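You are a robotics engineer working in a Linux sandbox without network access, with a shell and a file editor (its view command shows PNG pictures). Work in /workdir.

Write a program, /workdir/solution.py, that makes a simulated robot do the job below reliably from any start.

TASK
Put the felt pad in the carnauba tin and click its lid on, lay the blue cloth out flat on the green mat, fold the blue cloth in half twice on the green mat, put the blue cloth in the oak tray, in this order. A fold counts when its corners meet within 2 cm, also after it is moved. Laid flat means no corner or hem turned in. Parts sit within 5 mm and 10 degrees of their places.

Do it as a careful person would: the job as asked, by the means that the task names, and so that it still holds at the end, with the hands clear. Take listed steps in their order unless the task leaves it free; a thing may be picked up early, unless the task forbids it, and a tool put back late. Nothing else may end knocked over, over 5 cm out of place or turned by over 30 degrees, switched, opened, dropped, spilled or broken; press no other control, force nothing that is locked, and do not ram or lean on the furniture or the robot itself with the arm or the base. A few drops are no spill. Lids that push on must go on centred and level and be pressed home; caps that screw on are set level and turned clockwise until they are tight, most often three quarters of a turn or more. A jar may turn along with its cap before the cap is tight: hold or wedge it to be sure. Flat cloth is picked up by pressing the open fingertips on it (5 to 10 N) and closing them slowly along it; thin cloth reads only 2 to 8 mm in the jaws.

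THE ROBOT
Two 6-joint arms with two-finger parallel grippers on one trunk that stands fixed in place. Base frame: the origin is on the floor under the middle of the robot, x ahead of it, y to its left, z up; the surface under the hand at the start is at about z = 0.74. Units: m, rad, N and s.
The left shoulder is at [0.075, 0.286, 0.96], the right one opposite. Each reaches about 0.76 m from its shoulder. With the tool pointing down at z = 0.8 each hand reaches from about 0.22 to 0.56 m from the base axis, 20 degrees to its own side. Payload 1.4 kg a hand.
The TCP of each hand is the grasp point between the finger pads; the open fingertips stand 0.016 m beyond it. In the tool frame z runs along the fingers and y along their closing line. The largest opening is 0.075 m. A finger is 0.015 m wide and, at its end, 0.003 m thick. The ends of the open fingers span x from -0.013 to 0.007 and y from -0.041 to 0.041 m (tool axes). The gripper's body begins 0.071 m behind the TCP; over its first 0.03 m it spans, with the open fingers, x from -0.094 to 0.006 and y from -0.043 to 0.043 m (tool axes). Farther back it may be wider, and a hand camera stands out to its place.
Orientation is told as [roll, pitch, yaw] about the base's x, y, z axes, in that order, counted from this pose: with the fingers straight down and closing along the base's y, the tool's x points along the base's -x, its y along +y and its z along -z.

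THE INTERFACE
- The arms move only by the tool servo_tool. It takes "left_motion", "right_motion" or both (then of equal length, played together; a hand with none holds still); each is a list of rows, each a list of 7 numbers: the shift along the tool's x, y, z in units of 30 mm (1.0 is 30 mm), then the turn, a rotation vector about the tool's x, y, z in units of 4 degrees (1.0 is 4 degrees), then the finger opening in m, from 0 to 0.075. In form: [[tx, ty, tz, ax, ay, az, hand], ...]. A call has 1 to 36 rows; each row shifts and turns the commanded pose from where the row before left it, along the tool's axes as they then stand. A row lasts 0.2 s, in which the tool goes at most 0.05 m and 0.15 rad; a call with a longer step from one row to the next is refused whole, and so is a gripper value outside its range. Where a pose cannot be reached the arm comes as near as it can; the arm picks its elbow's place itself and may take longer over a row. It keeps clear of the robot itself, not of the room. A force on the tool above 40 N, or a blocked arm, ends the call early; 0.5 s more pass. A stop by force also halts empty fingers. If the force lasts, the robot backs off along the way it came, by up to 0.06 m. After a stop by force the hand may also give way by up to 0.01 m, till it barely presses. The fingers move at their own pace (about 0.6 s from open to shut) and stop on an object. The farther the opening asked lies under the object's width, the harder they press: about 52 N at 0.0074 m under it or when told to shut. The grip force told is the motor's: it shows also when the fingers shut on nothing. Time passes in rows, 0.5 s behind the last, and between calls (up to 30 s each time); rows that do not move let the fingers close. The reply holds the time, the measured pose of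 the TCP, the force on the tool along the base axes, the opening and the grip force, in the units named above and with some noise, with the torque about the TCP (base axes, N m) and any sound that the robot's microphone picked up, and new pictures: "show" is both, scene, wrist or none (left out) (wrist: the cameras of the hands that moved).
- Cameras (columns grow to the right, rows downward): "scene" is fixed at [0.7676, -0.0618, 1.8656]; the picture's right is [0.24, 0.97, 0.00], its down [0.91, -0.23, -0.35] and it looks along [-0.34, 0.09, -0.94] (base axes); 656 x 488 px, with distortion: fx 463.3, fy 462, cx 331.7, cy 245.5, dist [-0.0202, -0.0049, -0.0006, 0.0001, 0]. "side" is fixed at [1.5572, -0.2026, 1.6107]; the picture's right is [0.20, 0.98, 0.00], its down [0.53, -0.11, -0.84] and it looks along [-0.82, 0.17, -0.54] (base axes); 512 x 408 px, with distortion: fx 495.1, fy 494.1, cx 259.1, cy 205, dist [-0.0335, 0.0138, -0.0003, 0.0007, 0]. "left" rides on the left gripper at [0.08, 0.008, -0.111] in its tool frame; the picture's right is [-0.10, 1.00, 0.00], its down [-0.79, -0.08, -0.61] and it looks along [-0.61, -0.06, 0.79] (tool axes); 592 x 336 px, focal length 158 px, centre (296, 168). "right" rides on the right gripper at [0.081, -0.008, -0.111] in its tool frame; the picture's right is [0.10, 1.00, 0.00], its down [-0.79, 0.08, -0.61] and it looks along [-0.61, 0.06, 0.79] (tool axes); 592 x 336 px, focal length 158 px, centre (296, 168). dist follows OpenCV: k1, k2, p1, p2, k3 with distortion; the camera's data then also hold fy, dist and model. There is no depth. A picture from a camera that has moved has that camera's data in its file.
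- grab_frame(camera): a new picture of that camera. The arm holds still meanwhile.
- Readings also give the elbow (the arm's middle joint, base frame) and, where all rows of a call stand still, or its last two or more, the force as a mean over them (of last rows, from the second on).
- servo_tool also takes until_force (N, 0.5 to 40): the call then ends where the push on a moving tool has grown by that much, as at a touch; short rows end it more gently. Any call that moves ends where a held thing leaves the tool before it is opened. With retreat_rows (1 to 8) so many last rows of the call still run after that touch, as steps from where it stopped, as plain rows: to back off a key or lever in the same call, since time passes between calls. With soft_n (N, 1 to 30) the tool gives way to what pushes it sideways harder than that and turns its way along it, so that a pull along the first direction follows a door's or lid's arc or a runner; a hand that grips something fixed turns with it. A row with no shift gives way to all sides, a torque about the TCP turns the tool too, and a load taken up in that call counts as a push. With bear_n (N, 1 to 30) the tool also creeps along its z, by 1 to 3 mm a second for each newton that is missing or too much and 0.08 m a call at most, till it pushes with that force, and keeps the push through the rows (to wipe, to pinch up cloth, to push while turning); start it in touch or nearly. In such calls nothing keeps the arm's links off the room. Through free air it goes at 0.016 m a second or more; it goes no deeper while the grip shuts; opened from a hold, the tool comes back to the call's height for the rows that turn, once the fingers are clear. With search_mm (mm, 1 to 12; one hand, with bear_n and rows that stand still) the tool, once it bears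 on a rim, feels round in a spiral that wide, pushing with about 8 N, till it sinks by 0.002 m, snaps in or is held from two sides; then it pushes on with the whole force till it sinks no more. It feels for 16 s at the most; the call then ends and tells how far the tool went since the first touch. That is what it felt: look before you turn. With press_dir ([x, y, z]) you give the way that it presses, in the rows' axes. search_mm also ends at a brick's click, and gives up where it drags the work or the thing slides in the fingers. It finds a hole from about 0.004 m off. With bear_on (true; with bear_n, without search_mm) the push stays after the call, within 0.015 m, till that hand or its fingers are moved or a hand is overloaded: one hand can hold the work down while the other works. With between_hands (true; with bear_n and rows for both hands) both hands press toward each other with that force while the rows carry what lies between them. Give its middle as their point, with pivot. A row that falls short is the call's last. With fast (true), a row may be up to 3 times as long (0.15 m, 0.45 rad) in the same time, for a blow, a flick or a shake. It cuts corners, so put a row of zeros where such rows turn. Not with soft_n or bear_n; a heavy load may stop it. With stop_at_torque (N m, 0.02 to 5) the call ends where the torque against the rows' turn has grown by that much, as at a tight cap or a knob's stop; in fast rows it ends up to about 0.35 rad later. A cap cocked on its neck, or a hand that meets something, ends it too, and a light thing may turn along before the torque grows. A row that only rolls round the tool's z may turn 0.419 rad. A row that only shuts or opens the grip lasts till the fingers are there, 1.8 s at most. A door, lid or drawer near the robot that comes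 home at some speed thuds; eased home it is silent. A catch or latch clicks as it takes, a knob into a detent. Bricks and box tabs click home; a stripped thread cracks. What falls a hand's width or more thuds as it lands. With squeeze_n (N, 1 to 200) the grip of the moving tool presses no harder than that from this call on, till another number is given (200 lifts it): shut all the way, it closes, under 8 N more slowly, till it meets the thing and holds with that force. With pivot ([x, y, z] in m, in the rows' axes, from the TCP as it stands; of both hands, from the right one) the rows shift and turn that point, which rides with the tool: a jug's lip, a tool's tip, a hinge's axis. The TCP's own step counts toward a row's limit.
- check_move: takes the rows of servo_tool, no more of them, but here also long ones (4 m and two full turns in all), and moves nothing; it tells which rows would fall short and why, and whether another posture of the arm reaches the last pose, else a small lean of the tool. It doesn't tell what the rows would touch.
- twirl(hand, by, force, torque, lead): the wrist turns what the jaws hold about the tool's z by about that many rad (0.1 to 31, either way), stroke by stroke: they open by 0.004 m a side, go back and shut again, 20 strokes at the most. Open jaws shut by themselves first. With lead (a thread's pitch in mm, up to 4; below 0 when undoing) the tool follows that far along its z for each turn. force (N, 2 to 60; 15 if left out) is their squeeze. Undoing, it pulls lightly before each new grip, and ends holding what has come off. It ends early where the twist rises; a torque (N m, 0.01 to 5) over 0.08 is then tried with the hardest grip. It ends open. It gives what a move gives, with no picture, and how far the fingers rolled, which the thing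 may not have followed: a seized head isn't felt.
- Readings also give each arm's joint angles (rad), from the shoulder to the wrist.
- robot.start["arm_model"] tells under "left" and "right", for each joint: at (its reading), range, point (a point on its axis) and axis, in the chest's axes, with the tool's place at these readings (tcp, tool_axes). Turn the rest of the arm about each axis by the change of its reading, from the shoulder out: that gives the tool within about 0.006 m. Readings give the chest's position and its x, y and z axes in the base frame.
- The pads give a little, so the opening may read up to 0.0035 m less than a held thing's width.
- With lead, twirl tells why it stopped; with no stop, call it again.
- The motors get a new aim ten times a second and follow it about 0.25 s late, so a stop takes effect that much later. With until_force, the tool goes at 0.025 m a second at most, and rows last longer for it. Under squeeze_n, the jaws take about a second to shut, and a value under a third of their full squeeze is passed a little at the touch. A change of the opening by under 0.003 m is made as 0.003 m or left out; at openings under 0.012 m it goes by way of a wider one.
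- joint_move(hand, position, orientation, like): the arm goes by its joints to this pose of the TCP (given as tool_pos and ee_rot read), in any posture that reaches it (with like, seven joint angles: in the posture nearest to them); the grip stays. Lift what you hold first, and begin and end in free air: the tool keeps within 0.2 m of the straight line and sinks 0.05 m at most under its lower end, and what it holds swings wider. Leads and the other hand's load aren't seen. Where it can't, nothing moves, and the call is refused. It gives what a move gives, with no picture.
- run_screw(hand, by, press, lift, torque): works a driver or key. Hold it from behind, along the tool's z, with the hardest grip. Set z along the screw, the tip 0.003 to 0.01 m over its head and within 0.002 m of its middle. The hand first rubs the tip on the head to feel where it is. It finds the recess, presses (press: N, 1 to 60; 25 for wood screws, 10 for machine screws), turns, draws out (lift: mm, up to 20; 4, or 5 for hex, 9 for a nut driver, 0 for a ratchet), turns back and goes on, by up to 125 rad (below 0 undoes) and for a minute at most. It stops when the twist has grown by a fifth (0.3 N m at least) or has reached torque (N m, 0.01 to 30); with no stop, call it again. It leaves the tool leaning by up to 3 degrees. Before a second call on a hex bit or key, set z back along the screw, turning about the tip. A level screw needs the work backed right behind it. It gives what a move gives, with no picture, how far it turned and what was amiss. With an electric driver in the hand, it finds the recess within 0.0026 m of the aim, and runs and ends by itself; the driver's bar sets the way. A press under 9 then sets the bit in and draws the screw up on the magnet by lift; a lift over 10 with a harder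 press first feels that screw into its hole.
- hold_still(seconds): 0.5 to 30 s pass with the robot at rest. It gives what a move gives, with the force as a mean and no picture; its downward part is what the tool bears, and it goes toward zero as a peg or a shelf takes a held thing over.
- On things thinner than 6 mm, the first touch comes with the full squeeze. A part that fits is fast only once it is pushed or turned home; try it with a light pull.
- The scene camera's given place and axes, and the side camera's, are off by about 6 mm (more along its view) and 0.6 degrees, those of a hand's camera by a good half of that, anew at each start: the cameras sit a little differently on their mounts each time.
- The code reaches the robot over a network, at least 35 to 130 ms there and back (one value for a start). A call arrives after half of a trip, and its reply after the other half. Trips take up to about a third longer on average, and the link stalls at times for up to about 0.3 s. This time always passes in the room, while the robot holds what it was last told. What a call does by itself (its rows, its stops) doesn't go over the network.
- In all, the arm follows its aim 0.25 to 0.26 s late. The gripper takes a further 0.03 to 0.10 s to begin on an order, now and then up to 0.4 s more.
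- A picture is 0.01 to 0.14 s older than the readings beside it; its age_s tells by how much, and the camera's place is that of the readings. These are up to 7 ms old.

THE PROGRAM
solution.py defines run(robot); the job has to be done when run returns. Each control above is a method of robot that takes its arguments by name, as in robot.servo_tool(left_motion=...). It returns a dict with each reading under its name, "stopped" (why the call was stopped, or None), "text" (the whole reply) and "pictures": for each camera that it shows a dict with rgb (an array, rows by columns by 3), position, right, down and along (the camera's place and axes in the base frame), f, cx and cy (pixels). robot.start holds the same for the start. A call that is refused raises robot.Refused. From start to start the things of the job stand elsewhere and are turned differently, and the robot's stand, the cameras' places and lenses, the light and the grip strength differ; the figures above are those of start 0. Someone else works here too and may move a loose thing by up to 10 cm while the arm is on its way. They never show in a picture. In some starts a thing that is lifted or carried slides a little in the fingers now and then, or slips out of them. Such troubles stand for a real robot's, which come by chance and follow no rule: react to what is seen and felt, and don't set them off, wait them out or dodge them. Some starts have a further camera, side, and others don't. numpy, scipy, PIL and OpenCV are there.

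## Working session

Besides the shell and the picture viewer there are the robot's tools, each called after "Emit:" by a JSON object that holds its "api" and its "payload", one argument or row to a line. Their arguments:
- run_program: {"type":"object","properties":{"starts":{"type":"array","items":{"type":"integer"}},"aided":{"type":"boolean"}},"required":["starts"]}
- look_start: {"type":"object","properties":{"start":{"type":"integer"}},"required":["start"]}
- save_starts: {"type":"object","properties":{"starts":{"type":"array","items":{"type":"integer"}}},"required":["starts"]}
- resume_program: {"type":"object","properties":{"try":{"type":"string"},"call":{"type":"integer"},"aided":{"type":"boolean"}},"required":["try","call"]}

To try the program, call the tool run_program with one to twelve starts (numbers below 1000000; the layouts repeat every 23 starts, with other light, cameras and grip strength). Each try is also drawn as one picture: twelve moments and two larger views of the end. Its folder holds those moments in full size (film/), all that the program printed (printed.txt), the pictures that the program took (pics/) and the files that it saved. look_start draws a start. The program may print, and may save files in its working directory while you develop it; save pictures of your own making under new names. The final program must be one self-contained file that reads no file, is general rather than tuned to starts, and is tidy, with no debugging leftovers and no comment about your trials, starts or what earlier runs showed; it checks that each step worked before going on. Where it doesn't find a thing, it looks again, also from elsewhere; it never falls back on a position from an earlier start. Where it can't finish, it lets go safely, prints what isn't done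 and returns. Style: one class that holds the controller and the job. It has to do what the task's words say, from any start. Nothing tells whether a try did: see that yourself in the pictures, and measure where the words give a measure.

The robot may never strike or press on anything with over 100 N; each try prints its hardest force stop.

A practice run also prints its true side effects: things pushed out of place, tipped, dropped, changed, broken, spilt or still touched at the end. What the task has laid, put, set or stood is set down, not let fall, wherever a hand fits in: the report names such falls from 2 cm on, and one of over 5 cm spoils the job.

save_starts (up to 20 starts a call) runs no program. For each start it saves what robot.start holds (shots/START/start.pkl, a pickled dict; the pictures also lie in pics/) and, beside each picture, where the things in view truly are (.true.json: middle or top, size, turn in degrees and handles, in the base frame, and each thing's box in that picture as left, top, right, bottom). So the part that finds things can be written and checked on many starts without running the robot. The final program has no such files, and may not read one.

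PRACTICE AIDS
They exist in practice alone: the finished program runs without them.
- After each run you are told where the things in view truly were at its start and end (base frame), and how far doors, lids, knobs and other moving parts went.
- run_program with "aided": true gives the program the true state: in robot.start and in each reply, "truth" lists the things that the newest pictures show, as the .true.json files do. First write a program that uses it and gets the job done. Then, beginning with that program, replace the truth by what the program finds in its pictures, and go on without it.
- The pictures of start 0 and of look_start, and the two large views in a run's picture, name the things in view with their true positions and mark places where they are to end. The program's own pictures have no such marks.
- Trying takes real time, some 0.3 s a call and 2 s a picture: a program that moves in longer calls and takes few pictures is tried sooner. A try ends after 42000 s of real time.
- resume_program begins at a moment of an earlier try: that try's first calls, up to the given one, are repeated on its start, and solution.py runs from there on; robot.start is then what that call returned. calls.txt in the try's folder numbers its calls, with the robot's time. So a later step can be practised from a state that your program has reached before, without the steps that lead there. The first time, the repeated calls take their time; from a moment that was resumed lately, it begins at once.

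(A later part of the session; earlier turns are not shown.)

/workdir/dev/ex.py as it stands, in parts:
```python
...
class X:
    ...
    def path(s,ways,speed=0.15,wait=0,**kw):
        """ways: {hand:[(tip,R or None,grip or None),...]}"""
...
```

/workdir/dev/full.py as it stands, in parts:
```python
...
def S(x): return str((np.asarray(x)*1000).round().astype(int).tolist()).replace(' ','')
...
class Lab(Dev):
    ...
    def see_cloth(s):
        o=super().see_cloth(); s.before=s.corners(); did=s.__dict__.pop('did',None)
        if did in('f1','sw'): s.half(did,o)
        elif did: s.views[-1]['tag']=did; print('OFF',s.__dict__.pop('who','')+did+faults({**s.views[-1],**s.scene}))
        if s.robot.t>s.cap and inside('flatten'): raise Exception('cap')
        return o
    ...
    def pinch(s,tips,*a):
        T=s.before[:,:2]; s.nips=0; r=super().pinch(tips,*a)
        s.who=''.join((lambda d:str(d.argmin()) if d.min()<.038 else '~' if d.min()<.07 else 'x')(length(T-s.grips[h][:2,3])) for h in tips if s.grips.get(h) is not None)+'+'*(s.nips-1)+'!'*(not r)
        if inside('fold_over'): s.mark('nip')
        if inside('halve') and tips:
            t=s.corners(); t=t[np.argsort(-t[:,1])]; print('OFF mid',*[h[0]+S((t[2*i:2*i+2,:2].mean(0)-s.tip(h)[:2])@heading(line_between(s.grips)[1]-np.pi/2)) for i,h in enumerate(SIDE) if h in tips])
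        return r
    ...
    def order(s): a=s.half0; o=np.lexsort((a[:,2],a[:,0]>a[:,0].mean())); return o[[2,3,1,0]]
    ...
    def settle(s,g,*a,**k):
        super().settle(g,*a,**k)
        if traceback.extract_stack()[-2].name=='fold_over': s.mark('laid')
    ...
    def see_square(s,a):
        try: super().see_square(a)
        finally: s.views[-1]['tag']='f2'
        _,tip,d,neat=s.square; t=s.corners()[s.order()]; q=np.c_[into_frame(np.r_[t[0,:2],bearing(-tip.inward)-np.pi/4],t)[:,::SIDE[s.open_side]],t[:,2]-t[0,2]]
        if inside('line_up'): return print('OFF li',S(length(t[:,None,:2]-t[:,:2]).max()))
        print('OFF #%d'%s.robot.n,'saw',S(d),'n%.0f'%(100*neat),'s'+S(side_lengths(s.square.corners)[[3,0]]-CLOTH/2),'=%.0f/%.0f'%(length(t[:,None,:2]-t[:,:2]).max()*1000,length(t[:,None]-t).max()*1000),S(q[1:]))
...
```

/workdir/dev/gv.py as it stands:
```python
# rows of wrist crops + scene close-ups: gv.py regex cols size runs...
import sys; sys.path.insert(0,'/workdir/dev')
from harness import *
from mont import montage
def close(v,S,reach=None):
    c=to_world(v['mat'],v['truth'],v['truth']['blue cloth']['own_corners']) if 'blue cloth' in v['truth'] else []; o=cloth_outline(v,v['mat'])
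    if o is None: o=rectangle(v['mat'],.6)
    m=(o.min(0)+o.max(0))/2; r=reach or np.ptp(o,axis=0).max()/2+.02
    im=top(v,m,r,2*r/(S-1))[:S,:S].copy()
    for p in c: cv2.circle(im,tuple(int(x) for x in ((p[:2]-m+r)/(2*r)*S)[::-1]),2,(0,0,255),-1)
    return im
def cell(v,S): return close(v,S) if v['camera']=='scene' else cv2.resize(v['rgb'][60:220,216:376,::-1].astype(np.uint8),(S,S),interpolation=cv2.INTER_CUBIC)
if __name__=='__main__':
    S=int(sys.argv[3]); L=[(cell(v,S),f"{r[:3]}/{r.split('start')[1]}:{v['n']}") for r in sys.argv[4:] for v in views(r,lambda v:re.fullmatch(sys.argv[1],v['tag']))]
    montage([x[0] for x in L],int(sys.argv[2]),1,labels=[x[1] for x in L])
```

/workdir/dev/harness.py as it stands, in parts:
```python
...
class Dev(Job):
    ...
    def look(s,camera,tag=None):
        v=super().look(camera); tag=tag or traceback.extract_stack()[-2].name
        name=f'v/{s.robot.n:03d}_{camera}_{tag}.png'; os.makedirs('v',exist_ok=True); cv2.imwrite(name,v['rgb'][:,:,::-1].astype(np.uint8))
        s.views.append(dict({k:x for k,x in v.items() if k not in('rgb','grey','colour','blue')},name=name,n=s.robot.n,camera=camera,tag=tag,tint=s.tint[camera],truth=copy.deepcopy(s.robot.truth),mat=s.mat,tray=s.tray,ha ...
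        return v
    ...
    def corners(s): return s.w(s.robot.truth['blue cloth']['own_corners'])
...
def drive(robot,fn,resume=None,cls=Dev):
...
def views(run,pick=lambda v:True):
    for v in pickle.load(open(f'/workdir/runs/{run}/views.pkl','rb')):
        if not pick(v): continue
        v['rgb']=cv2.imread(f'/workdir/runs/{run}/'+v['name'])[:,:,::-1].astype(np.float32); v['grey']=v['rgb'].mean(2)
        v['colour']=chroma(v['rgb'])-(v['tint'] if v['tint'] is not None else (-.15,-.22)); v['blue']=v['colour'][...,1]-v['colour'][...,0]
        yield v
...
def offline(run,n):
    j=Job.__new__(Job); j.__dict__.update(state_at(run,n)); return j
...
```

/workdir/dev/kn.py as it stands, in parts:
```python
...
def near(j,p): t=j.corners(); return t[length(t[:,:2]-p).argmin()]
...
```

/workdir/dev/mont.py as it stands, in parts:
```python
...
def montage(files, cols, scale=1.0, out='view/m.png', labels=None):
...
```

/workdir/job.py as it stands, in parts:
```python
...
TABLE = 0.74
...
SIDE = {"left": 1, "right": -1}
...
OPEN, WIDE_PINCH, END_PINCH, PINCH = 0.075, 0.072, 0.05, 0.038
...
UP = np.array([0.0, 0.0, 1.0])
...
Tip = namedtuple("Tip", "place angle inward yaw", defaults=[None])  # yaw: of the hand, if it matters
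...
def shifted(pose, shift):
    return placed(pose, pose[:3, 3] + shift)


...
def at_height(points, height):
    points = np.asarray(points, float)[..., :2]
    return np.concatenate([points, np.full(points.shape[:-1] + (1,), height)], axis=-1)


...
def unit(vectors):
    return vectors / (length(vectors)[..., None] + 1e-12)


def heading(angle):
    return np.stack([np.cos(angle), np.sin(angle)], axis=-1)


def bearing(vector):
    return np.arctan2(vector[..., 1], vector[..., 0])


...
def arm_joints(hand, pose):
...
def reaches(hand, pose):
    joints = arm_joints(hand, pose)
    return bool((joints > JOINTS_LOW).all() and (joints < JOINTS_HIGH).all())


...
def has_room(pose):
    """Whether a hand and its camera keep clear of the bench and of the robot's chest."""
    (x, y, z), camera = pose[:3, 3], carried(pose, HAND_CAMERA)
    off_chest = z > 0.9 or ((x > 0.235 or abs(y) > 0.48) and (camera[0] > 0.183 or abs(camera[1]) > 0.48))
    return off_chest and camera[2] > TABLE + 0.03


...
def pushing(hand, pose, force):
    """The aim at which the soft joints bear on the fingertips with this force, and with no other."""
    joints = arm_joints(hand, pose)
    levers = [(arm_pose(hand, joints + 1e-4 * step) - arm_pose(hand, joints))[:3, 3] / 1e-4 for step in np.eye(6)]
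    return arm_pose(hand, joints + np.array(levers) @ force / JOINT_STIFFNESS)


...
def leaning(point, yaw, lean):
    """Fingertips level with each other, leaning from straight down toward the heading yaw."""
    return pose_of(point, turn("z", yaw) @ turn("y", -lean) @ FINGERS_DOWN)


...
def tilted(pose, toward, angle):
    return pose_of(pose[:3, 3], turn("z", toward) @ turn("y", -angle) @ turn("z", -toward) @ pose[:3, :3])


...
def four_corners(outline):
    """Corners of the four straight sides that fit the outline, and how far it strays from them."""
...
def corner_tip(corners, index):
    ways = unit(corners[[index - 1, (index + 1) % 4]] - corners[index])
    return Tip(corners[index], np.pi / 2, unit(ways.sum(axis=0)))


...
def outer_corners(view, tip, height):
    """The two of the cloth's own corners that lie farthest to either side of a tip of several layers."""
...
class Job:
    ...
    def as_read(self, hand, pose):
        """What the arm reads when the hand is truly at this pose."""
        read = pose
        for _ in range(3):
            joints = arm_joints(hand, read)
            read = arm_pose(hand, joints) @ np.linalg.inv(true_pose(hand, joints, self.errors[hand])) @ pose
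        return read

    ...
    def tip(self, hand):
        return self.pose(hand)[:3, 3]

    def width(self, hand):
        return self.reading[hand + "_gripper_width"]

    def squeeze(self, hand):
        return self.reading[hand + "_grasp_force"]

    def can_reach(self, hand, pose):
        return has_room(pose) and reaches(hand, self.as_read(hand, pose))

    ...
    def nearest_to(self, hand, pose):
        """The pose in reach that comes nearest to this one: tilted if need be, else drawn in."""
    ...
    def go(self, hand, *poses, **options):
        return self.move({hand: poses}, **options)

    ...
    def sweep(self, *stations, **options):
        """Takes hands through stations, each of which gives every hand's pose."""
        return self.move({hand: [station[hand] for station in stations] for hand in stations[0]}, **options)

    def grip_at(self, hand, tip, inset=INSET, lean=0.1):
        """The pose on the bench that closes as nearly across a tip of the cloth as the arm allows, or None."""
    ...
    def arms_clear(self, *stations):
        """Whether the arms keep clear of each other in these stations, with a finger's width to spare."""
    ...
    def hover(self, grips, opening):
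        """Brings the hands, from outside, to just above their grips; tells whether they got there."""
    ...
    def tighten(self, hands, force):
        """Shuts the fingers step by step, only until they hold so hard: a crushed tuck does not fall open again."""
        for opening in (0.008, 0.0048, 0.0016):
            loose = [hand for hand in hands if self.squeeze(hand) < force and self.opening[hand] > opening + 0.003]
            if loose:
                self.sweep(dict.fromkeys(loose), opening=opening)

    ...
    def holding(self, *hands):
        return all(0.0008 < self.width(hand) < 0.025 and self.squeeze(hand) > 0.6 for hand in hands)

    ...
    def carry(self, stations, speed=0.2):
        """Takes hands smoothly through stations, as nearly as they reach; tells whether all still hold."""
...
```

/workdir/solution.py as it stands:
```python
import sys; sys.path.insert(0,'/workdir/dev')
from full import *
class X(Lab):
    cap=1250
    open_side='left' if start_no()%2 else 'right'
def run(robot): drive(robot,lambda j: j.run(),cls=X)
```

```bash
cd /workdir && for r in runs/1[0-7]*_start*; do [ -f $r/solution.py ] || continue; n=$(basename $r); case $n in 157*|167*|174*) continue;; esac; echo "$n: $(grep -o 'halve[a-z_]*\|fold_over\|swivel\|stow_cloth\|flatten\|gather' $r/solution.py | sort | uniq -c | awk '{printf "%s*%s ",$2,$1}') $(head -c 90 $r/printed.txt | tr '\n' ' ')"; done | cut -c1-170
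```

```text
100_start102:   real 120 cpu 1 
101_start107:   real 119 cpu 2 
102_start102: halve*1   real 120 cpu 1 
103_start104: halve*1   real 162 cpu 2 
104_start11: halve*1   real 185 cpu 1 
105_start5: halve*1   real 257 cpu 2 
106_start102:   real 136 cpu 1 
107_start102:   real 154 cpu 1 
108_start102:   real 117 cpu 1 
109_start102:   real 128 cpu 1 
110_start11:   real 135 cpu 1 
111_start11:   real 111 cpu 1 
112_start5:  EXC RuntimeError('the cloth is not folded square') real 109 cpu 1 
113_start5:  EXC RuntimeError('the cloth is not folded square') real 98 cpu 1 
114_start104:  EXC RuntimeError('the cloth is not folded square') real 109 cpu 1 
115_start104:  EXC RuntimeError('the cloth is not folded square') real 101 cpu 1 
116_start102:   real 587 cpu 2 
117_start104:   real 939 cpu 2 
118_start107:   real 716 cpu 3 
119_start102:   real 75 cpu 1 
120_start107:   real 78 cpu 1 
121_start102:   real 75 cpu 1 
122_start107:  EXC RuntimeError('the cloth is not folded square') real 52 cpu 1 
123_start5:  EXC RuntimeError('the cloth is not folded square') real 149 cpu 1 
124_start5:  EXC RuntimeError('the cloth is not folded square') real 344 cpu 1 
125_start11:   real 132 cpu 1 
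126_start11:   real 153 cpu 1 
127_start11:   real 179 cpu 1 
128_start102:   real 279 cpu 1 
129_start102:   real 159 cpu 1 
130_start11:   real 148 cpu 1 
131_start5:   real 197 cpu 1 
132_start102:   real 436 cpu 1 
133_start5:   real 378 cpu 2 
134_start5:   real 265 cpu 1 
135_start5:   real 269 cpu 1 
136_start5:  EXC RuntimeError('the cloth is not folded square') real 165 cpu 1 
137_start11:   real 136 cpu 1 
138_start102:   real 126 cpu 1 
139_start102:   real 215 cpu 1 
140_start5:   real 272 cpu 1 
141_start11:   real 297 cpu 1 
142_start5:   real 133 cpu 1 
143_start11:   real 144 cpu 1 
144_start102:   real 109 cpu 1 
145_start5:  EXC RuntimeError('the cloth is not folded square') real 314 cpu 2 
146_start102:   real 332 cpu 2 
147_start200: flatten*2 gather*3 halve*3 halved*2 halves*1 stow_cloth*2 swivel*2  Stopped: the cloth would not lie flat. Not done: cloth laid flat and folded twice; cloth
148_start102:   real 125 cpu 1 
149_start5:   real 184 cpu 1 
150_start102:   real 146 cpu 1 
151_start5:   real 193 cpu 1 
152_start11:   real 126 cpu 1 
153_start200:   real 35 cpu 3 
154_start200:   real 97 cpu 1 
155_start200:   real 162 cpu 1 
156_start200:   real 270 cpu 1 
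158_start16:   real 3 cpu 0 
159_start5: fold_over*1   real 121 cpu 1 
160_start5: fold_over*1  EXC RuntimeError('the cloth is not folded square') real 67 cpu 1 
161_start5: fold_over*1   real 132 cpu 1 
162_start5: fold_over*1   real 136 cpu 1 
163_start5: fold_over*1   real 265 cpu 1 
164_start5: fold_over*1 stow_cloth*1  Traceback (most recent call last):   File "<frozen runpy>", line 203, in _run_module_as_ma
165_start5: fold_over*1 stow_cloth*1   real 441 cpu 2 
166_start5:   real 220 cpu 1 
168_start5:   real 145 cpu 1 
169_start21:   real 247 cpu 2 
170_start21:   real 267 cpu 2 
171_start21:  EXC RuntimeError('the corner of the cloth was not found') real 312 cpu 4 
172_start21: flatten*1 stow_cloth*1  EXC RuntimeError('the first fold is crooked') real 952 cpu 8 
173_start21: stow_cloth*1   real 592 cpu 3 
```

```bash
cd /workdir && for r in 169_start21 170_start21 171_start21 168_start5; do echo "=== $r"; cat runs/$r/solution.py | cut -c1-200 | head -50; grep OFF runs/$r/log.txt | tr '\n' ' ' | cut -c1-600; done
```

```text
=== 169_start21
import sys; sys.path.insert(0,'/workdir/dev')
from ga import *
def run(robot): drive(robot,lambda j:j.trial(),resume=('167_start21',240),cls=G)
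OFF #241 saw 35 n89 =24 [[-1,1,1],[17,-9,12],[3,-5,11]] OFF li OFF li OFF li OFF #260 saw 31 n87 =22 [[0,1,1],[16,-9,11],[2,-5,11]] OFF STOW #260 OFF hover [[-196,-7,1],[-197,-8,2],[-201,11,12],[-194,-2,12]] w75.0/0 OFF shut [[-193,-6,1],[-193,-6,2],[-197,13,12],[-189,-3,10]] w4.2/19 OFF towed [[-205,-2,9],[-201,-5,11],[-200,11,20],[-192,-3,17]] w4.2/19 OFF #280 saw 24 n90 =18 [[-6,-2,1],[5,-13,10],[-11,-10,11]] OFF DONE t479 
=== 170_start21
import sys; sys.path.insert(0,'/workdir/dev')
from ga import *
G.lead=0; G.inset=0.03
def run(robot): drive(robot,lambda j:j.trial(),resume=('167_start21',240),cls=G)
OFF #241 saw 35 n89 =24 [[-1,1,1],[17,-9,12],[3,-5,11]] OFF li OFF li OFF li OFF #260 saw 38 n61 =33 [[-1,0,2],[18,-11,11],[9,-30,11]] OFF STOW #260 OFF hover [[28,10,1],[27,10,3],[33,-10,12],[14,-18,12]] w75.0/0 OFF shut [[24,-2,16],[24,2,19],[28,-3,28],[7,-3,34]] w6.6/10 OFF towed [[23,-4,32],[22,-1,35],[24,-7,44],[3,-8,47]] w6.5/10 OFF #280 saw 9 n72 =17 [[-1,7,-1],[8,1,7],[-6,-5,10]] OFF DONE t487 
=== 171_start21
import sys; sys.path.insert(0,'/workdir/dev')
from full import *
def exp(j):
    c=four_corners(j.see_cloth())[0]
    for h in HEMS:
        j.pull_hem(c,h,np.zeros((2,2))); c=four_corners(j.see_cloth())[0]; print('OFF',S(side_lengths(c)-CLOTH))
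    j.fold_twice(four_corners(j.dress(j.see_cloth()))[0])
def run(robot): drive(robot,exp,resume=('167_start21',143),cls=Once)
OFF S11(../20u.) OFF RP11(../20u.) OFF [-19,1,-9,-23] OFF FP10(../20u.) OFF [-17,2,-11,-21] OFF L!P10(../20u.) OFF [-17,2,-11,-21] OFF NP7(../18u.) OFF [-9,-5,-5,-7] OFF S11 OFF S11 OFF R!P11 OFF NP11 OFF FP8 OFF RP8 OFF NP5 OFF NL #216 t359 z[9,1,2,2] 0.95 OFF mid l1 r1 OFF mid r-15 OFF mid r-15 OFF the corner of the cloth was not found 
=== 168_start5
import sys; sys.path.insert(0,'/workdir/dev')
from cf import *
def run(robot): drive(robot,exp,resume=('157_start5',132),cls=C)
OFF nip [[311,-16,-11],[310,-17,-17],[-8,8,-7],[-6,6,-4]] w2.0/48 w2.8/9 OFF hang [[14,-29,-315],[-11,-42,-316],[-9,10,-6],[-8,8,-3]] w1.7/48 w2.8/8 OFF half [[-156,-29,-69],[-174,-42,-64],[-9,9,-5],[-8,7,-2]] w1.7/47 w2.8/9 OFF laid [[-29,3,-11],[-42,-14,-6],[-11,2,-5],[-10,1,-2]] w1.7/46 w2.8/8 OFF open [[-27,-9,-42],[-40,-25,-36],[-10,-8,-30],[-9,-10,-29]] w44.5/0 w44.5/0 OFF pat [[-29,-1,-44],[-42,-17,-38],[-14,-3,-36],[-11,-1,-35]] w8.1/0 w7.6/0 OFF #179 saw 39 n63 =35 [[-7,19,6],[-9,-12,8],[-9,-16,9]] 
```

```bash
cd /workdir && for r in runs/1[0-6]*_start*; do n=$(basename $r); case $n in 157*|167*|147*|10[0-5]*|15[3-8]*) continue;; esac; echo "$n: $(grep -o 'from [a-z0-9]* import' $r/solution.py | head -1 | cut -d' ' -f2) | $(sed -n '3,4p' $r/solution.py | grep -v '^def run' | tr '\n' ' ' | cut -c1-110) | $(grep OFF $r/log.txt | tail -1 | cut -c5-90)"; done
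```

```text
106_start102: arch | V=[dict(more=-.008),dict(op=.048),dict(inset=.008),dict(force=3),dict(op=.036,hard=True)]  | #262 va saw 28 =24 [13,21,11]
107_start102: arch | V=[dict(more=-.008),dict(op=.048),dict(inset=.008),dict(force=3),dict(op=.036,hard=True)]  | #265 va saw 12 =16 [4,8,14]
108_start102: arch | V=[dict(more=-.008),dict(op=.048),dict(inset=.008),dict(force=3),dict(op=.036,hard=True)]  | #262 va saw 33 =30 [5,28,13]
109_start102: arch | V=[dict(more=-.008),dict(op=.048),dict(inset=.008),dict(force=3),dict(op=.036,hard=True)]  | #262 va saw 36 =37 [21,31,13]
110_start11: arch | V=[dict(op=.048),dict(op=.036)]  | #219 va saw 32 =23 [5,22,6]
111_start11: arch | V=[dict(op=.048),dict(op=.036)]  | #217 va saw 62 =131 [111,78,1]
112_start5: arch | V=[dict(op=.048),dict(op=.036)]  | laid [177,155,244,153]
113_start5: arch | V=[dict(op=.048),dict(op=.036)]  | laid [146,128,241,155]
114_start104: arch | V=[dict(op=.048),dict(op=.036)]  | laid [165,151,241,149]
115_start104: arch | V=[dict(op=.048),dict(op=.036)]  | laid [148,152,235,143]
116_start102: arch | V=[dict(step=.02),dict(inset=.035),dict(force=11),dict(),dict(lean=0.),dict(step=.003)] k=(run_no()-116)%6  | NL {'step': 0.003} from [0,-1,7,7] moved [24,25,31,31] lag [1,0] back [-1,-2,11,11]
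117_start104: arch | V=[dict(step=.02),dict(inset=.035),dict(force=11),dict(),dict(lean=0.),dict(step=.003)] k=(run_no()-116)%6  | NL {'step': 0.02} from [12,20,27,25] moved [28,29,29,32] lag [1,3] back [19,27,34,33]
118_start107: arch | V=[dict(step=.02),dict(inset=.035),dict(force=11),dict(),dict(lean=0.),dict(step=.003)] k=(run_no()-116)%6  | NL {'inset': 0.035} from [-1,8,6,2] moved [6,6,2,12] lag [0,10] back [-6,3,5,6]
119_start102: arch |  | #258 cl saw 13 =189 [184,41,11]
120_start107: arch |  | #368 cl saw 4 =201 [200,21,20]
121_start102: arch |  | #258 cl saw 13 =200 [192,59,7]
122_start107: arch |  | off [[-273,40,-57],[-271,43,-55],[42,15,-56],[41,18,-49]] w40.0 g0 w39.8 g0
123_start5: arch | V=[dict(first=True),dict(pre=1)]  | hang [187,142,183,127] w9.5 g21 w4.2 g22
124_start5: arch | V=[dict(first=True),dict(pre=1)]  | hang [152,132,141,136] w10.6 g29 w3.9 g20
125_start11: arch | V=[dict(first=True),dict(pre=1)]  | #222 se saw 65 =63 [38,61,2]
126_start11: arch | V=[dict(first=True),dict(pre=1)]  | #224 se saw 27 =28 [12,25,8]
127_start11: ten |  | #273 te saw 11 =22 [9,8,21]
128_start102: ten |  | #319 te saw 34 =28 [4,26,23]
129_start102: arch |  | #264 va saw 24 =29 [11,24,16]
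130_start11: arch |  | #220 va saw 36 =32 [7,32,10]
131_start5: arch |  | #244 va saw 32 =30 [6,27,10]
132_start102: ten |  | #323 de saw 36 =31 [10,25,17]
133_start5: ten |  | #301 de saw 48 =48 [4,47,14]
134_start5: arch | V=[dict(),dict(pre=(.022,),lean=.6,steps=(.018,.008,.0048,.0016))]  | #255 va saw 26 =21 [6,20,10]
135_start5: arch | V=[dict(),dict(pre=(.022,),lean=.6,steps=(.018,.008,.0048,.0016))]  | #257 va saw 19 =26 [6,20,16]
136_start5: arch |  | laid [171,182,162,157]
137_start11: arch |  | #219 va saw 29 =48 [22,43,13]
138_start102: arch |  | #263 va saw 58 =58 [27,53,10]
139_start102: ten |  | #309 hi saw 8 =65 [63,27,0]
140_start5: ten |  | #291 hi saw 24 =21 [6,21,6]
141_start11: ten |  | #266 hi saw 11 =35 [35,14,5]
142_start5: cl |  | #241 cl saw 30 =39 [29,12,32]
143_start11: cl |  | #219 cl saw 52 =53 [3,43,32]
144_start102: cl |  | #265 cl saw 23 =27 [19,8,21]
145_start5: lip |  | j.let_go(*SIDE,opening=.024); j.see_square(np.pi/4); t=j.corners()[o][[1,0,2,3]]; prin
146_start102: lip |  | L [[5,1,1],[24,-25,10],[10,-2,8]]
148_start102: cl |  | #263 cl saw 10 =108 [78,74,9]
149_start5: cl |  | #245 cl saw 11 =24 [20,16,10]
150_start102: cl |  | #265 cl saw 9 =23 [9,19,15]
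151_start5: cl |  | #251 cl saw 25 =21 [13,15,13]
152_start11: cl |  | #221 cl saw 27 =27 [9,24,20]
159_start5: full | def peek(j,tag):     tip=j.square.tip; g=j.grip_at('left',tip._replace(yaw=-1.57),0,.45); j.travel({'left':shi | #161 ex saw 10 =25 [[1,1,5],[-6,0,16],[-23,-6,7]]
160_start5: sc | def exp(j):     o=j.see_cloth(); j.fold_over(four_corners(o)[0]); j.see_square(np.pi/4)  | swept [[150,2],[150,3]]
161_start5: sc | def exp(j):     o=j.see_cloth(); j.fold_over(four_corners(o)[0]); j.see_square(np.pi/4)  | #167 ex saw 9 =125 [[1,2,5],[-1,0,16],[-119,-33,5]]
162_start5: sc | def exp(j):     o=j.see_cloth(); j.fold_over(four_corners(o)[0]); j.see_square(np.pi/4)  | #171 ex saw 21 =34 [[-9,17,3],[-5,11,6],[-30,14,6]]
163_start5: sh | def exp(j):     o=j.see_cloth(); j.fold_over(four_corners(o)[0]); j.see_square(np.pi/4)  | #183 ex saw 8 =20 [[1,1,4],[8,-1,14],[6,-10,16]]
164_start5: full | def exp(j):     o=j.see_cloth(); j.fold_over(four_corners(o)[0]); j.see_square(np.pi/4); j.stow_cloth()  | 
165_start5: full | def exp(j):     o=j.see_cloth(); j.fold_over(four_corners(o)[0]); j.see_square(np.pi/4); j.stow_cloth()  | DONE t385
166_start5: ga |  | #228 tr saw 10 n80 =17 [[8,-9,3],[11,7,5],[10,6,10]]
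168_start5: cf |  | #179 saw 39 n63 =35 [[-7,19,6],[-9,-12,8],[-9,-16,9]]
169_start21: ga |  | DONE t479
```

```bash
cd /workdir && cat dev/sc.py | cut -c1-220 | head -40; echo ======; cat dev/lip.py | cut -c1-220 | head -40
```

```text
from full import *
def peek(j,tag):
    tip=j.square.tip; g=j.grip_at('left',tip._replace(yaw=-1.57),0,.45); j.travel({'left':shifted(g,[0,.025,.015])},opening=OPEN,rest=1); j.look('left','ar'); j.views[-1]['label']=tag; j.park()
class Sc(Lab):
    def mk(s,tag,both=False):
        for h in (SIDE if both else ['left']): s.look(h,'ar'); s.views[-1]['label']=tag
        t=s.corners()[s.order()]-s.tip('left'); print('OFF',tag,S(t[2:]),*['w%.1f/%.0f'%(s.width(h)*1000,s.squeeze(h)) for h in SIDE])
    def fold_over(self, corners, depth=.024, op=.031, g1=.019, g2=.0115, tilt=.6, force=6, lean=.45, over=.0):
        self.half0=self.before
        along = unit(corners[1] + corners[2] - corners[0] - corners[3])
        across = {hand: heading(bearing(along) - side * np.pi / 2) for hand, side in SIDE.items()}
        def grips_at(places):
            return {hand: self.grip_at(hand,Tip(place + (depth-op/2) * along, np.pi, across[hand], bearing(across[hand])),.016,lean) for hand, place in zip(SIDE, places)}
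        def close_up(*indices):
            return [outer_corners(self.look(hand), corner_tip(corners, index), TABLE + 0.004).mean(axis=0) for hand, index in zip(SIDE, indices)]
        def station(places, back, height):
            return {hand: placed(self.grips[hand], at_height(place - back * along + 0.016 * across[hand], TABLE + height)) for hand, place in zip(SIDE, places)}
        self.hover(grips_at(corners[[3,0]]),op); grips=grips_at(close_up(3,0)); self.hover(grips,op)
        def rocked(gap,t):
            return {h: shifted(tilted(p,bearing(along),-t),at_height(along*(op/2-gap/2*np.cos(t)),(gap/2+.003)*np.sin(t))) for h,p in grips.items()}
        self.sweep(grips,pressed(grips,force),rows=2); self.mk('press')
        self.sweep(pressed(rocked(g1,0),force),opening=g1,rows=3,squeeze_n=200); self.mk('push')
        self.play({h:[(self.as_read(h,pressed(rocked(g,t),force)[h]),g) for g,t in np.linspace([g1,0],[g2,tilt],6)[1:]] for h in SIDE}); self.mk('tilt',1)
        self.sweep(pressed(rocked(.006,tilt),2),opening=.006,rows=4)
        self.tighten(SIDE,7); self.mk('shut')
        self.sweep(raised(grips,.02),rows=3); self.mk('nip',1)
        ends = corners[[2, 1]]
        if self.carry([station(ends, back, height) for back, height in ((0.28, 0.05), (0.22, 0.07), (0.15, 0.07))], 0.1):
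            ends, tuck = close_up(2, 1), .017-over
            if self.carry([station(ends, tuck + 0.012, 0.03), station(ends, tuck, 0.014)], 0.1):
                self.settle({hand: self.nearest_to(hand, pose) for hand, pose in station(ends, tuck, 0.014).items()}, 0.002, 2)
                self.sweep({hand: self.nearest_to(hand, pose) for hand, pose in station(ends, tuck - 0.012, 0.012).items()}, opening=0.024, rows=4)
                self.carry([station(ends, -0.012, 0.010)], 0.06)
        self.set_down(*SIDE, opening=0.024)
======
from arch import *
FLAT={102:('098',198),104:('098',347),107:('098',310),4:('068',129),1:('068',73),11:('069',171),21:('068',97),5:('069',197),0:('069',144)}
def flat_state(): r,n=FLAT[start_no()]; return ('%s_start%d'%(r,start_no()),n)
def fold1(j,bias):
    j.did=None; c=four_corners(j.see_cloth())[0]; tips={h:t._replace(place=t.place+[bias,0]) for h,t in halving_line(j.scene,c).items()}
    assert j.pinch(tips,.018,WIDE_PINCH,.1)
    middle,_,gap=line_between(j.grips); end=np.array([max(.37,j.mat[0]-.17),middle[1]]); way=j.laying(HALVING,end[0]+.26,end)
    j.carry(j.hoisting(way[0][0],gap+.004,way[0][1]+.03)); j.carry([j.lined_up(p,np.pi/2,gap+.004,h,.7) for p,h in way],.12); j.set_down(*SIDE,opening=.024)
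    j.did='f1'; j.swivel(four_corners(j.see_cloth())[0],[j.spot[0],np.clip(0,j.mat[1]-.1,j.mat[1]+.1)])
def lip(j,inset=(-.004,.018),lean=(0.,.62),op=WIDE_PINCH,more=.002,tilt=.7,force=6.5,bias=0.):
    c=four_corners(j.see_cloth())[0]; tips=halving_line(j.scene,c); j.did=None; o=j.order(); inset=dict(zip(SIDE,inset)); lean=dict(zip(SIDE,lean))
    def X(tag): j.look('left','ar'); j.views[-1]['label']=tag; print('OFF',tag,S((j.corners()-j.before)[o][:,0]*[1,1,-1,-1]))
    g={h:shifted(j.grip_at(h,t,inset[h],lean[h]),[bias,0,0]) for h,t in tips.items()}; print('OFF NL sw',S(j.before[o][[0,2]]-j.before[o][[1,3]]))
    assert j.arms_clear({h:shifted(p,[0,.005*SIDE[h],0]) for h,p in g.items()}); j.hover(g,op); P={h:pushing(h,p,-force*UP) for h,p in g.items()}
    j.sweep(g,P,rows=2); X('press'); j.shut_slowly(*SIDE,opening=.03); X('30'); j.shut_slowly(*SIDE); j.tighten(g,7)
    j.sweep(raised(g,.002)); j.tighten(g,3); j.sweep(raised(g,.02),rows=2); j.mark('nip')
    end=max(.37,j.mat[0]-.17); mid,_,gap=line_between(j.grips); gap+=more
    way=j.laying(HALVING,end+.23,np.array([end,mid[1]]))
    j.carry(j.hoisting(way[0][0],gap,way[0][1]+.025)); j.mark('hang')
    j.carry([j.lined_up(p,np.pi/2,gap,h,tilt) for p,h in way],.12); j.mark('laid')
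    j.let_go(*SIDE,opening=.024); j.see_square(np.pi/4); t=j.corners()[o][[1,0,2,3]]; print('OFF L',S(t[1:]-t[0]))
```

```bash
cd /workdir && cat > dev/hk.py <<'EOF'
from full import *
class K(Lab):
    open_side='left'
    P=dict(tilt=.7,lean=0.,depth=.022,inset=.018,lift=(.05,.04,.065),enter=.065,force=2,hold=.02,high=.02,over=.007,alean=.9)
    def mk(s,tag,*cams):
        for c in cams or ('left',): s.look(c,'ar'); s.views[-1]['label']=tag
        t=s.corners()[s.order()]; print('OFF',tag,S(t[2:]-s.tip('left')),S((t-s.half0[s.order()])[[0,2],:2]),*['w%.1f/%.0f'%(s.width(h)*1000,s.squeeze(h)) for h in SIDE])
    def fold_over(self, corners):
        P=self.P; self.half0=self.before; t=self.half0[self.order()]; print('OFF s',S(t[[1,2]]-t[[0,3]]))
        along = unit(corners[1] + corners[2] - corners[0] - corners[3]); yaw=bearing(along); across=heading(yaw+np.pi/2)
        def tips_at(places):
            yaws = yaw + np.array([-np.pi, np.pi]) / 2
            return {hand: Tip(place + (END_PINCH / 2 - 0.005) * along, np.pi, heading(y), y) for hand, place, y in zip(SIDE, places, yaws)}
        def close_up(*indices):
            return [outer_corners(self.look(hand), corner_tip(corners, index), TABLE + 0.004).mean(axis=0) for hand, index in zip(SIDE, indices)]
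        grips = {hand: self.grip_at(hand, tip, 0.018, 0.45) for hand, tip in tips_at(corners[[3, 0]]).items()}
        self.hover(grips, END_PINCH); near=close_up(3,0)
        def shovel(depth,inset,opening=OPEN,up=0):
            pose=tilted(leaning(at_height(near[0]+depth*along-inset*across,TABLE+up),yaw-np.pi/2,P['lean']),yaw,P['tilt'])
            return shifted(pose,(opening/2+.003)*pose[:3,1]*np.sign(pose[2,1]))
        print('OFF reach',[self.can_reach('left',shovel(*a)) for a in ((-.015,P['enter']),(P['depth'],P['enter']),(P['depth'],P['inset']),(P['depth'],P['inset'],0))])
        assert self.pinch({'right':tips_at(near)['right']}, 0.018, END_PINCH, 0.45, along)
        f,d,h=P['lift']; A=self.nearest_to('right',leaning(at_height(near[1]+f*along+d*across,TABLE+h),yaw+np.pi/2,P['alean']))
        self.carry([{'right':A}],.1); self.mk('lift','left','right','scene')
        st=[{'right':A,'left':p} for p in (shovel(-.015,.03,up=.02),shovel(-.015,P['enter']),shovel(P['depth'],P['enter']))]
        assert self.arms_clear(*st)
        push=lambda p:pushing('left',p,-P['force']*UP)
        self.go('left',st[0]['left'],shovel(-.015,P['enter'],up=.012),opening=OPEN); self.settle({'left':shovel(-.015,P['enter'],up=.008)},.003,1)
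        self.go('left',push(shovel(P['depth'],P['enter'])),speed=.06); self.mk('under','left','right')
        self.go('left',push(shovel(P['depth'],P['inset'])),speed=.06); self.mk('slid','left','right')
        self.go('left',shovel(P['depth'],P['inset'],.008,.004),opening=.008,rows=8,squeeze_n=200); self.tighten(['left'],7); self.mk('shut')
        assert self.holding(*SIDE)
        def station(ends,back,height):
            return {hand:self.nearest_to(hand,leaning(at_height(end-(back+b)*along-SIDE[hand]*.018*across,TABLE+height),yaw-SIDE[hand]*np.pi/2,l)) for hand,end,b,l in zip(SIDE,ends,(P['hold']-P['over'],END_PINCH-.005),(P['lean']+.2,.6))}
        way=[station(corners[[2,1]],*x) for x in ((.24,.06),(.17,.075),(.11,.07))]
        assert self.arms_clear(*way)
        self.carry(way,.1); self.mk('air'); ends=close_up(2,1)
        self.carry([station(ends,.012,.035),station(ends,0,P['high'])],.1); self.settle(station(ends,0,P['high']),.002,2); self.mk('laid')
        self.sweep(dict.fromkeys(SIDE), opening=END_PINCH + 0.006, rows=3)
        self.sweep(station(ends,0,.06)); self.mk('off','left','right')
        self.see_square(np.pi/4)
def exp(j): j.fold_over(four_corners(j.see_cloth())[0])
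EOF
cat > solution.py <<'EOF'
import sys; sys.path.insert(0,'/workdir/dev')
from hk import *
def run(robot): drive(robot,exp,resume=('157_start5',132),cls=K)
EOF
cat > /tmp/r.py <<'EOF'
import sys; sys.path.insert(0,'/workdir/dev')
from harness import *
j=offline('157_start5',132)
for x in (.265,.285,.31,.36):
  for y in (.015,.06,-.05):
    s=''
    for tilt in (.5,.7,.9,1.1):
      for op in (OPEN,0):
        p=tilted(leaning([x,y,TABLE],-np.pi/2,0),0,tilt); p=shifted(p,(op/2+.003)*p[:3,1]*np.sign(p[2,1]))
        s+=' %d%d'%(reaches('left',j.as_read('left',p)),has_room(p))
      s+=' |'
    print(x,y,s,arm_joints('left',tilted(leaning([x,y,TABLE],-np.pi/2,0),0,.7)))
EOF
python /tmp/r.py; cat dev/mont.py; cat dev/av.py
```

```text
0.265 0.015  11 11 | 11 11 | 11 10 | 10 00 | [ 1.311  0.69   2.119  0.12   2.243 -0.335]
0.265 0.06  11 11 | 11 11 | 11 10 | 10 00 | [ 1.272  0.599  2.329 -0.03   2.234 -0.383]
0.265 -0.05  11 11 | 11 11 | 11 10 | 00 00 | [ 1.352  0.843  1.782  0.336  2.251 -0.283]
0.285 0.015  11 11 | 11 11 | 11 11 | 11 10 | [ 1.255  0.698  2.106  0.082  2.23  -0.404]
0.285 0.06  11 11 | 11 11 | 11 11 | 11 10 | [ 1.209  0.609  2.315 -0.072  2.217 -0.459]
0.285 -0.05  11 11 | 11 11 | 11 11 | 11 10 | [ 1.305  0.85   1.77   0.303  2.241 -0.343]
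0.31 0.015  11 11 | 11 11 | 11 11 | 11 11 | [ 1.188  0.712  2.081  0.043  2.211 -0.485]
0.31 0.06  11 11 | 11 11 | 11 11 | 11 11 | [ 1.134  0.625  2.287 -0.113  2.194 -0.548]
0.31 -0.05  11 11 | 11 11 | 11 11 | 11 11 | [ 1.246  0.863  1.747  0.27   2.228 -0.414]
0.36 0.015  11 11 | 11 11 | 11 11 | 11 11 | [ 1.064  0.754  2.003 -0.003  2.169 -0.627]
0.36 0.06  11 11 | 11 11 | 11 11 | 11 11 | [ 1.     0.67   2.202 -0.158  2.144 -0.699]
0.36 -0.05  11 11 | 11 11 | 11 11 | 11 11 | [ 1.137  0.903  1.671  0.227  2.195 -0.544]
import sys, cv2, numpy as np
def montage(files, cols, scale=1.0, out='view/m.png', labels=None):
    ims=[cv2.imread(f) if isinstance(f,str) else f for f in files]
    ims=[cv2.resize(i,None,fx=scale,fy=scale,interpolation=cv2.INTER_AREA if scale<1 else cv2.INTER_CUBIC) for i in ims]
    h=max(i.shape[0] for i in ims); w=max(i.shape[1] for i in ims)
    rows=(len(ims)+cols-1)//cols
    M=np.zeros((rows*h,cols*w,3),np.uint8)
    for k,i in enumerate(ims):
        if labels: cv2.putText(i,str(labels[k]),(3,14),0,0.5,(0,0,255),1,cv2.LINE_AA)
        M[k//cols*h:k//cols*h+i.shape[0],k%cols*w:k%cols*w+i.shape[1]]=i
    cv2.imwrite(out,M)
if __name__=='__main__':
    montage(sys.argv[4:],int(sys.argv[2]),float(sys.argv[3]),sys.argv[1],labels=[f.split('/')[-1][:-4] for f in sys.argv[4:]])
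# av.py cols size runs: crops round the open corner
import sys; sys.path.insert(0,'/workdir/dev')
from harness import *
from mont import montage
S=int(sys.argv[2]); L=[]
for r in sys.argv[3:]:
  for v in views(r,lambda v:v['tag']=='al'):
    t=to_world(v['mat'],v['truth'],v['truth']['blue cloth']['own_corners']); p=project(v,t); c=p.mean(0); R=45
    if not np.isfinite(c).all(): continue
    M=np.array([[S/2/R,0,S/2-c[0]*S/2/R],[0,S/2/R,S/2-c[1]*S/2/R]]); im=cv2.warpAffine(v['rgb'][:,:,::-1].astype(np.uint8),M,(S,S),flags=cv2.INTER_CUBIC)
    for q in p: cv2.circle(im,tuple(int(x) for x in M@np.r_[q,1]),1,(0,0,255),-1)
    L.append((im,v.get('label','')))
montage([x[0] for x in L],int(sys.argv[1]),1,labels=[x[1] for x in L])
```

Emit:
{"api": "resume_program", "payload": {
  "try": "157_start5",
  "call": 132,
  "aided": true
}}

```text
start 5: the program ran to its end; ended at 311 s after 50 calls; force stops 0; side effects: none; picture: runs/175_start5/film.png
truly, at the start (base frame, m): felt pad middle [0.456, -0.479, 0.757], turned -21.0 degrees; carnauba tin lid middle [0.469, -0.628, 0.765], turned -111.0 degrees; blue cloth middle [0.556, 0.204, 0.76], its own corners [[0.527, 0.264, 0.741], [0.475, 0.183, 0.753], [0.625, 0.195, 0.741], [0.6, 0.32, 0.741]], 22% lying open; green mat top [0.52, -0.13, 0.74], turned -90.0 degrees; oak tray top [0.483, -0.466, 0.748], turned -21.0 degrees; carnauba wax tin middle [0.38, -0.594, 0.769], turned -21.0 degrees; oak tray middle [0.468, -0.505, 0.756], turned -21.0 degrees
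truly, at the end (base frame, m): felt pad middle [0.497, -0.477, 0.757], turned -21.0 degrees; carnauba tin lid middle [0.51, -0.626, 0.765], turned -111.0 degrees; blue cloth middle [0.561, -0.043, 0.744], its own corners [[0.639, 0.029, 0.745], [0.639, 0.027, 0.741], [0.653, 0.018, 0.744], [0.667, 0.008, 0.741]], 27% lying open; green mat top [0.52, -0.13, 0.74], turned -90.0 degrees; oak tray top [0.524, -0.464, 0.748], turned -21.0 degrees; carnauba wax tin middle [0.421, -0.592, 0.769], turned -21.0 degrees; oak tray middle [0.509, -0.503, 0.756], turned -21.0 degrees
 real 167 cpu 2
```

```bash
cd /workdir; cut -c1-200 runs/175_start5/log.txt | tail -50
```

```text
OFF s [[1,1,6],[0,0,2]]
#134 t265+5.6 hover l[0.345 0.092 0.794] F[0 0 1] w50.1 g0 r[ 0.323 -0.152  0.794] F[-1  1  1] w50.1 g0 
#135 t266+1.0 sweep l[0.338 0.034 0.761] F[-1  0  1] w50.1 g0 r[ 0.326 -0.093  0.761] F[-1 -1  1] w50.1 g0 
#136 t267+1.0 settle l[0.338 0.033 0.756] F[0 0 0] w50.1 g0 r[ 0.328 -0.09   0.757] F[-1  0  0] w50.1 g0 
OFF reach [True, True, True, True]
#139 t268+1.0 sweep r[ 0.328 -0.092  0.757] F[-1  0  0] w50.1 g0 
#140 t269+1.0 settle r[ 0.331 -0.091  0.759] F[ 0  1 -1] w50.1 g0 
#141 t270+1.0 settle r[ 0.331 -0.091  0.759] F[0 1 0] w50.1 g0 
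#142 t271+1.4 sweep r[ 0.331 -0.092  0.745] F[-1  0  9] w49.8 g0 
#143 t273+2.2 sweep r[ 0.342 -0.093  0.745] F[-3 -1  9] w11.8 g0 
#144 t275+1.5 sweep r[ 0.343 -0.093  0.744] F[-2  0 10] w4.5 g0 
#145 t276+1.5 sweep r[ 0.343 -0.093  0.745] F[-1  0  8] w3.4 g15 
#146 t277+0.8 sweep r[ 0.346 -0.091  0.746] F[0 0 1] w3.4 g15 
#147 t278+1.0 sweep r[ 0.348 -0.093  0.759] F[-2  0  0] w3.4 g14 
OFF nip [[-23,11,-14],[-25,10,-15]]
#149 t280+2.3 sweep r[ 0.359 -0.075  0.802] F[0 1 0] w3.4 g15 
OFF lift [[-21,0,-6],[-24,9,-10]] [[-8,-6],[-5,-21]] w50.1/0 w3.4/15
#154 t283+2.4 fold_over l[ 0.328 -0.012  0.779] F[-1  2  1] w75.0 g0 
#155 t284+1.0 settle l[ 0.328 -0.011  0.774] F[0 1 1] w75.0 g0 
OFF laid [[311,29],[312,30]] w75.0/0 w3.4/14
#157 t285+1.3 fold_over l[ 0.348 -0.017  0.768] F[-10   5   9] w75.0 g0 
OFF under [[-26,30,-24],[-32,42,-27]] [[-8,-6],[0,-40]] w75.0/0 w3.4/14
#160 t287+1.6 fold_over l[ 0.354 -0.006  0.769] F[-8 -4  7] w74.8 g0 
OFF slid [[-33,20,-26],[-38,32,-28]] [[-8,-6],[-1,-39]] w74.8/0 w3.4/14
#163 t289+2.4 fold_over l[0.345 0.033 0.751] F[ 1 -1  1] w8.1 g0 
#164 t291+1.6 sweep l[0.346 0.033 0.752] F[-1  0  1] w3.9 g1 
#165 t292+1.5 sweep l[0.347 0.032 0.754] F[ 0 -1  1] w2.8 g8 
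OFF shut [[-18,-4,19],[-14,9,13]] [[-8,-6],[7,-25]] w2.8/8 w3.4/14
#168 t297+4.5 sweep l[0.518 0.015 0.813] F[ 0 -1  1] w2.8 g8 r[ 0.48  -0.104  0.813] F[-2  0  0] w3.4 g15 
OFF air [[-2,4,28],[-2,15,20]] [[-10,-6],[195,-34]] w2.8/8 w3.4/15
#172 t300+3.3 sweep l[0.618 0.003 0.763] F[-2  0  1] w2.8 g8 r[ 0.585 -0.116  0.764] F[-1  0  0] w3.4 g14 
#173 t301+1.0 settle l[0.621 0.003 0.76 ] F[-1  0  0] w2.8 g8 r[ 0.588 -0.115  0.762] F[-1 -1 -1] w3.4 g15 
#174 t302+1.0 settle r[ 0.589 -0.114  0.761] F[1 0 2] w3.4 g15 
OFF laid [[16,14],[16,16]] w2.8/8 w3.4/15
OFF laid [[-11,8,24],[-7,18,14]] [[-9,-6],[289,-42]] w2.8/8 w3.4/15
#177 t304+1.6 sweep l[0.626 0.002 0.765] F[1 0 0] w55.7 g0 r[ 0.587 -0.114  0.756] F[ 0 -1  0] w56.3 g0 
#178 t305+1.0 sweep l[0.618 0.004 0.793] F[-2  1 -1] w55.7 g0 r[ 0.587 -0.115  0.799] F[ 1 -1  0] w56.3 g0 
OFF off [[44,-7,-52],[30,3,-49]] [[-13,-7],[340,-56]] w55.7/0 w56.3/0
#181 t310+5.8 park l[0.182 0.552 0.978] F[0 2 1] w75.0 g0 r[ 0.18  -0.551  0.979] F[ 0 -1  1] w74.8 g0 
OFF #182 saw 42 n84 s[3,15] =35/35 [[0,2,4],[30,-15,0],[15,-7,3]]
RESULT None
```

```bash
cd /workdir && cat > dev/hv.py <<'EOF'
# hv.py cols runs: labelled 'ar' pictures and the last scene picture
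import sys; sys.path.insert(0,'/workdir/dev')
from gv import *
L=[];N=[]
for r in sys.argv[2:]:
    r,_,pat=r.partition(':')
    for v in views(r,lambda v:v['tag'] in('ar','f2') and re.search(pat,v.get('label','f2')+v['camera'])):
        L.append(close(v,240) if v['camera']=='scene' else cv2.resize(v['rgb'][70:250,176:416,::-1].astype(np.uint8),(320,240),interpolation=cv2.INTER_CUBIC)); N.append(r[:3]+' '+v.get('label','')+' '+v['camera'][0])
montage(L,int(sys.argv[1]),1,labels=N)
EOF
python dev/hv.py 4 175_start5
```

```text
(no output)
```

View /workdir/view/m.png

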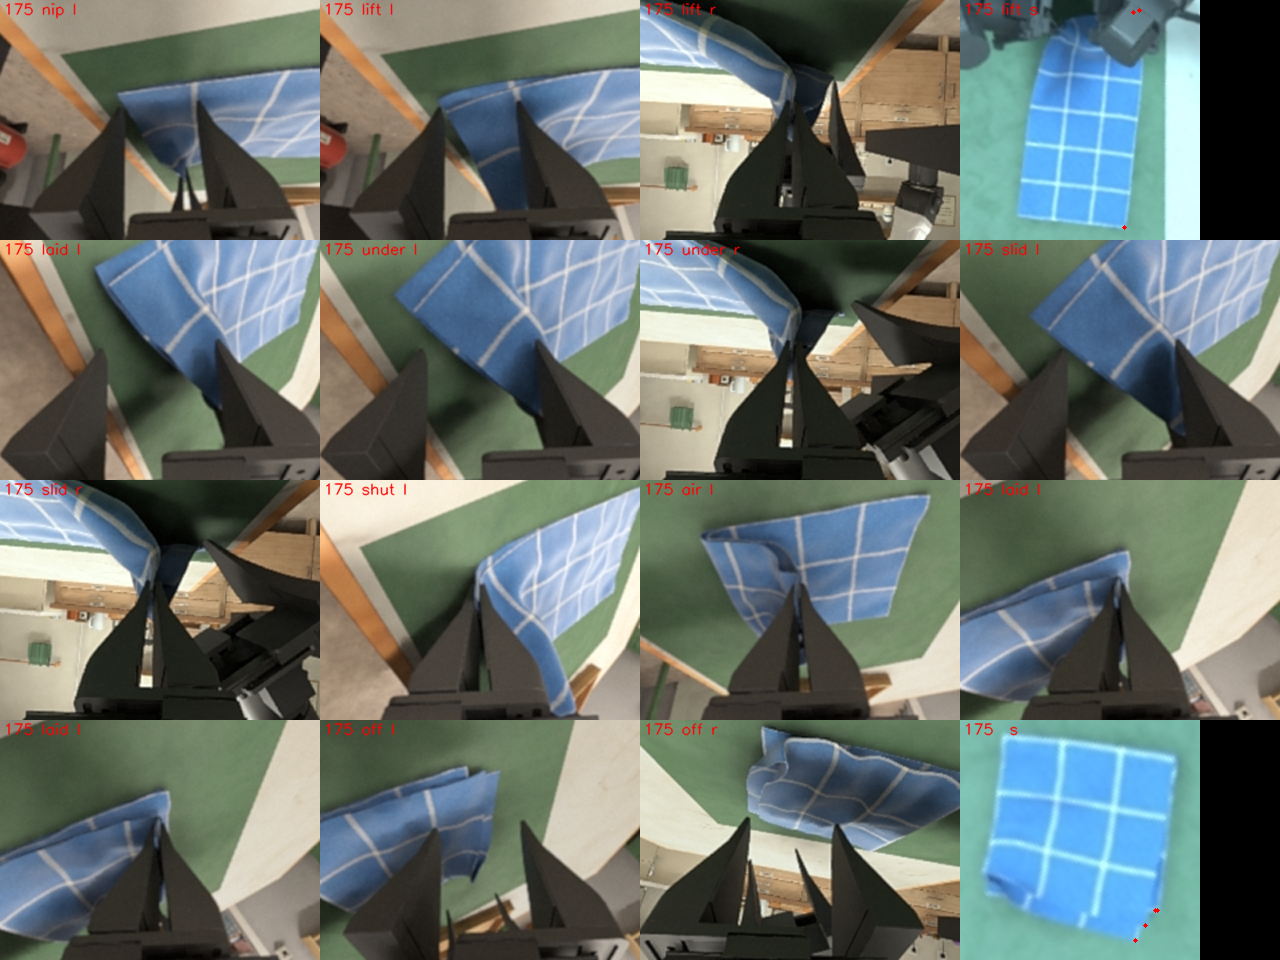

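```bash
cd /workdir && python - <<'EOF'
s=open('dev/hk.py').read()
s=s.replace("P=dict(tilt=.7,lean=0.,depth=.022,inset=.018,lift=(.05,.04,.065),enter=.065,force=2,hold=.02,high=.02,over=.007,alean=.9)","P=dict(tilt=.75,lean=0.,depth=.016,inset=.02,lift=(.048,.028,.045),enter=.06,skew=.012,up=.003,hold=.02,high=.02,over=.0,plean=.6,alean=.45)")
s=s.replace("0.018, END_PINCH, 0.45, along)","0.018, END_PINCH, P['plean'], along)")
s=s.replace("self.mk('lift','left','right','scene')","self.mk('lift','left'); near=close_up(3)")
a=s.index("        st=[{'right'"); b=s.index("        self.go('left',shovel(P['depth'],P['inset'],.008")
s=s[:a]+'''        up=P['up']; st=[{'right':A,'left':p} for p in (shovel(-.01,.03,up=.015),shovel(-.005,P['enter'],up=up),shovel(P['depth']+P['skew'],P['enter'],up=up))]
        assert self.arms_clear(*st)
        self.go('left',st[0]['left'],st[1]['left'],opening=OPEN); Job.settle(self,{'left':st[1]['left']},.002,2)
        self.go('left',st[2]['left'],speed=.06); self.mk('under','left')
        self.go('left',shovel(P['depth'],P['inset'],up=up),speed=.06); self.mk('slid','left')
'''+s[b:]
open('dev/hk.py','w').write(s)
EOF
cat > dev/o.sh <<'EOF'
cd /workdir; grep -h '^OFF\|^RESULT EXC\|passed its limit' runs/$1_*/log.txt | cut -c5-150
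EOF
```

```text
(no output)
```

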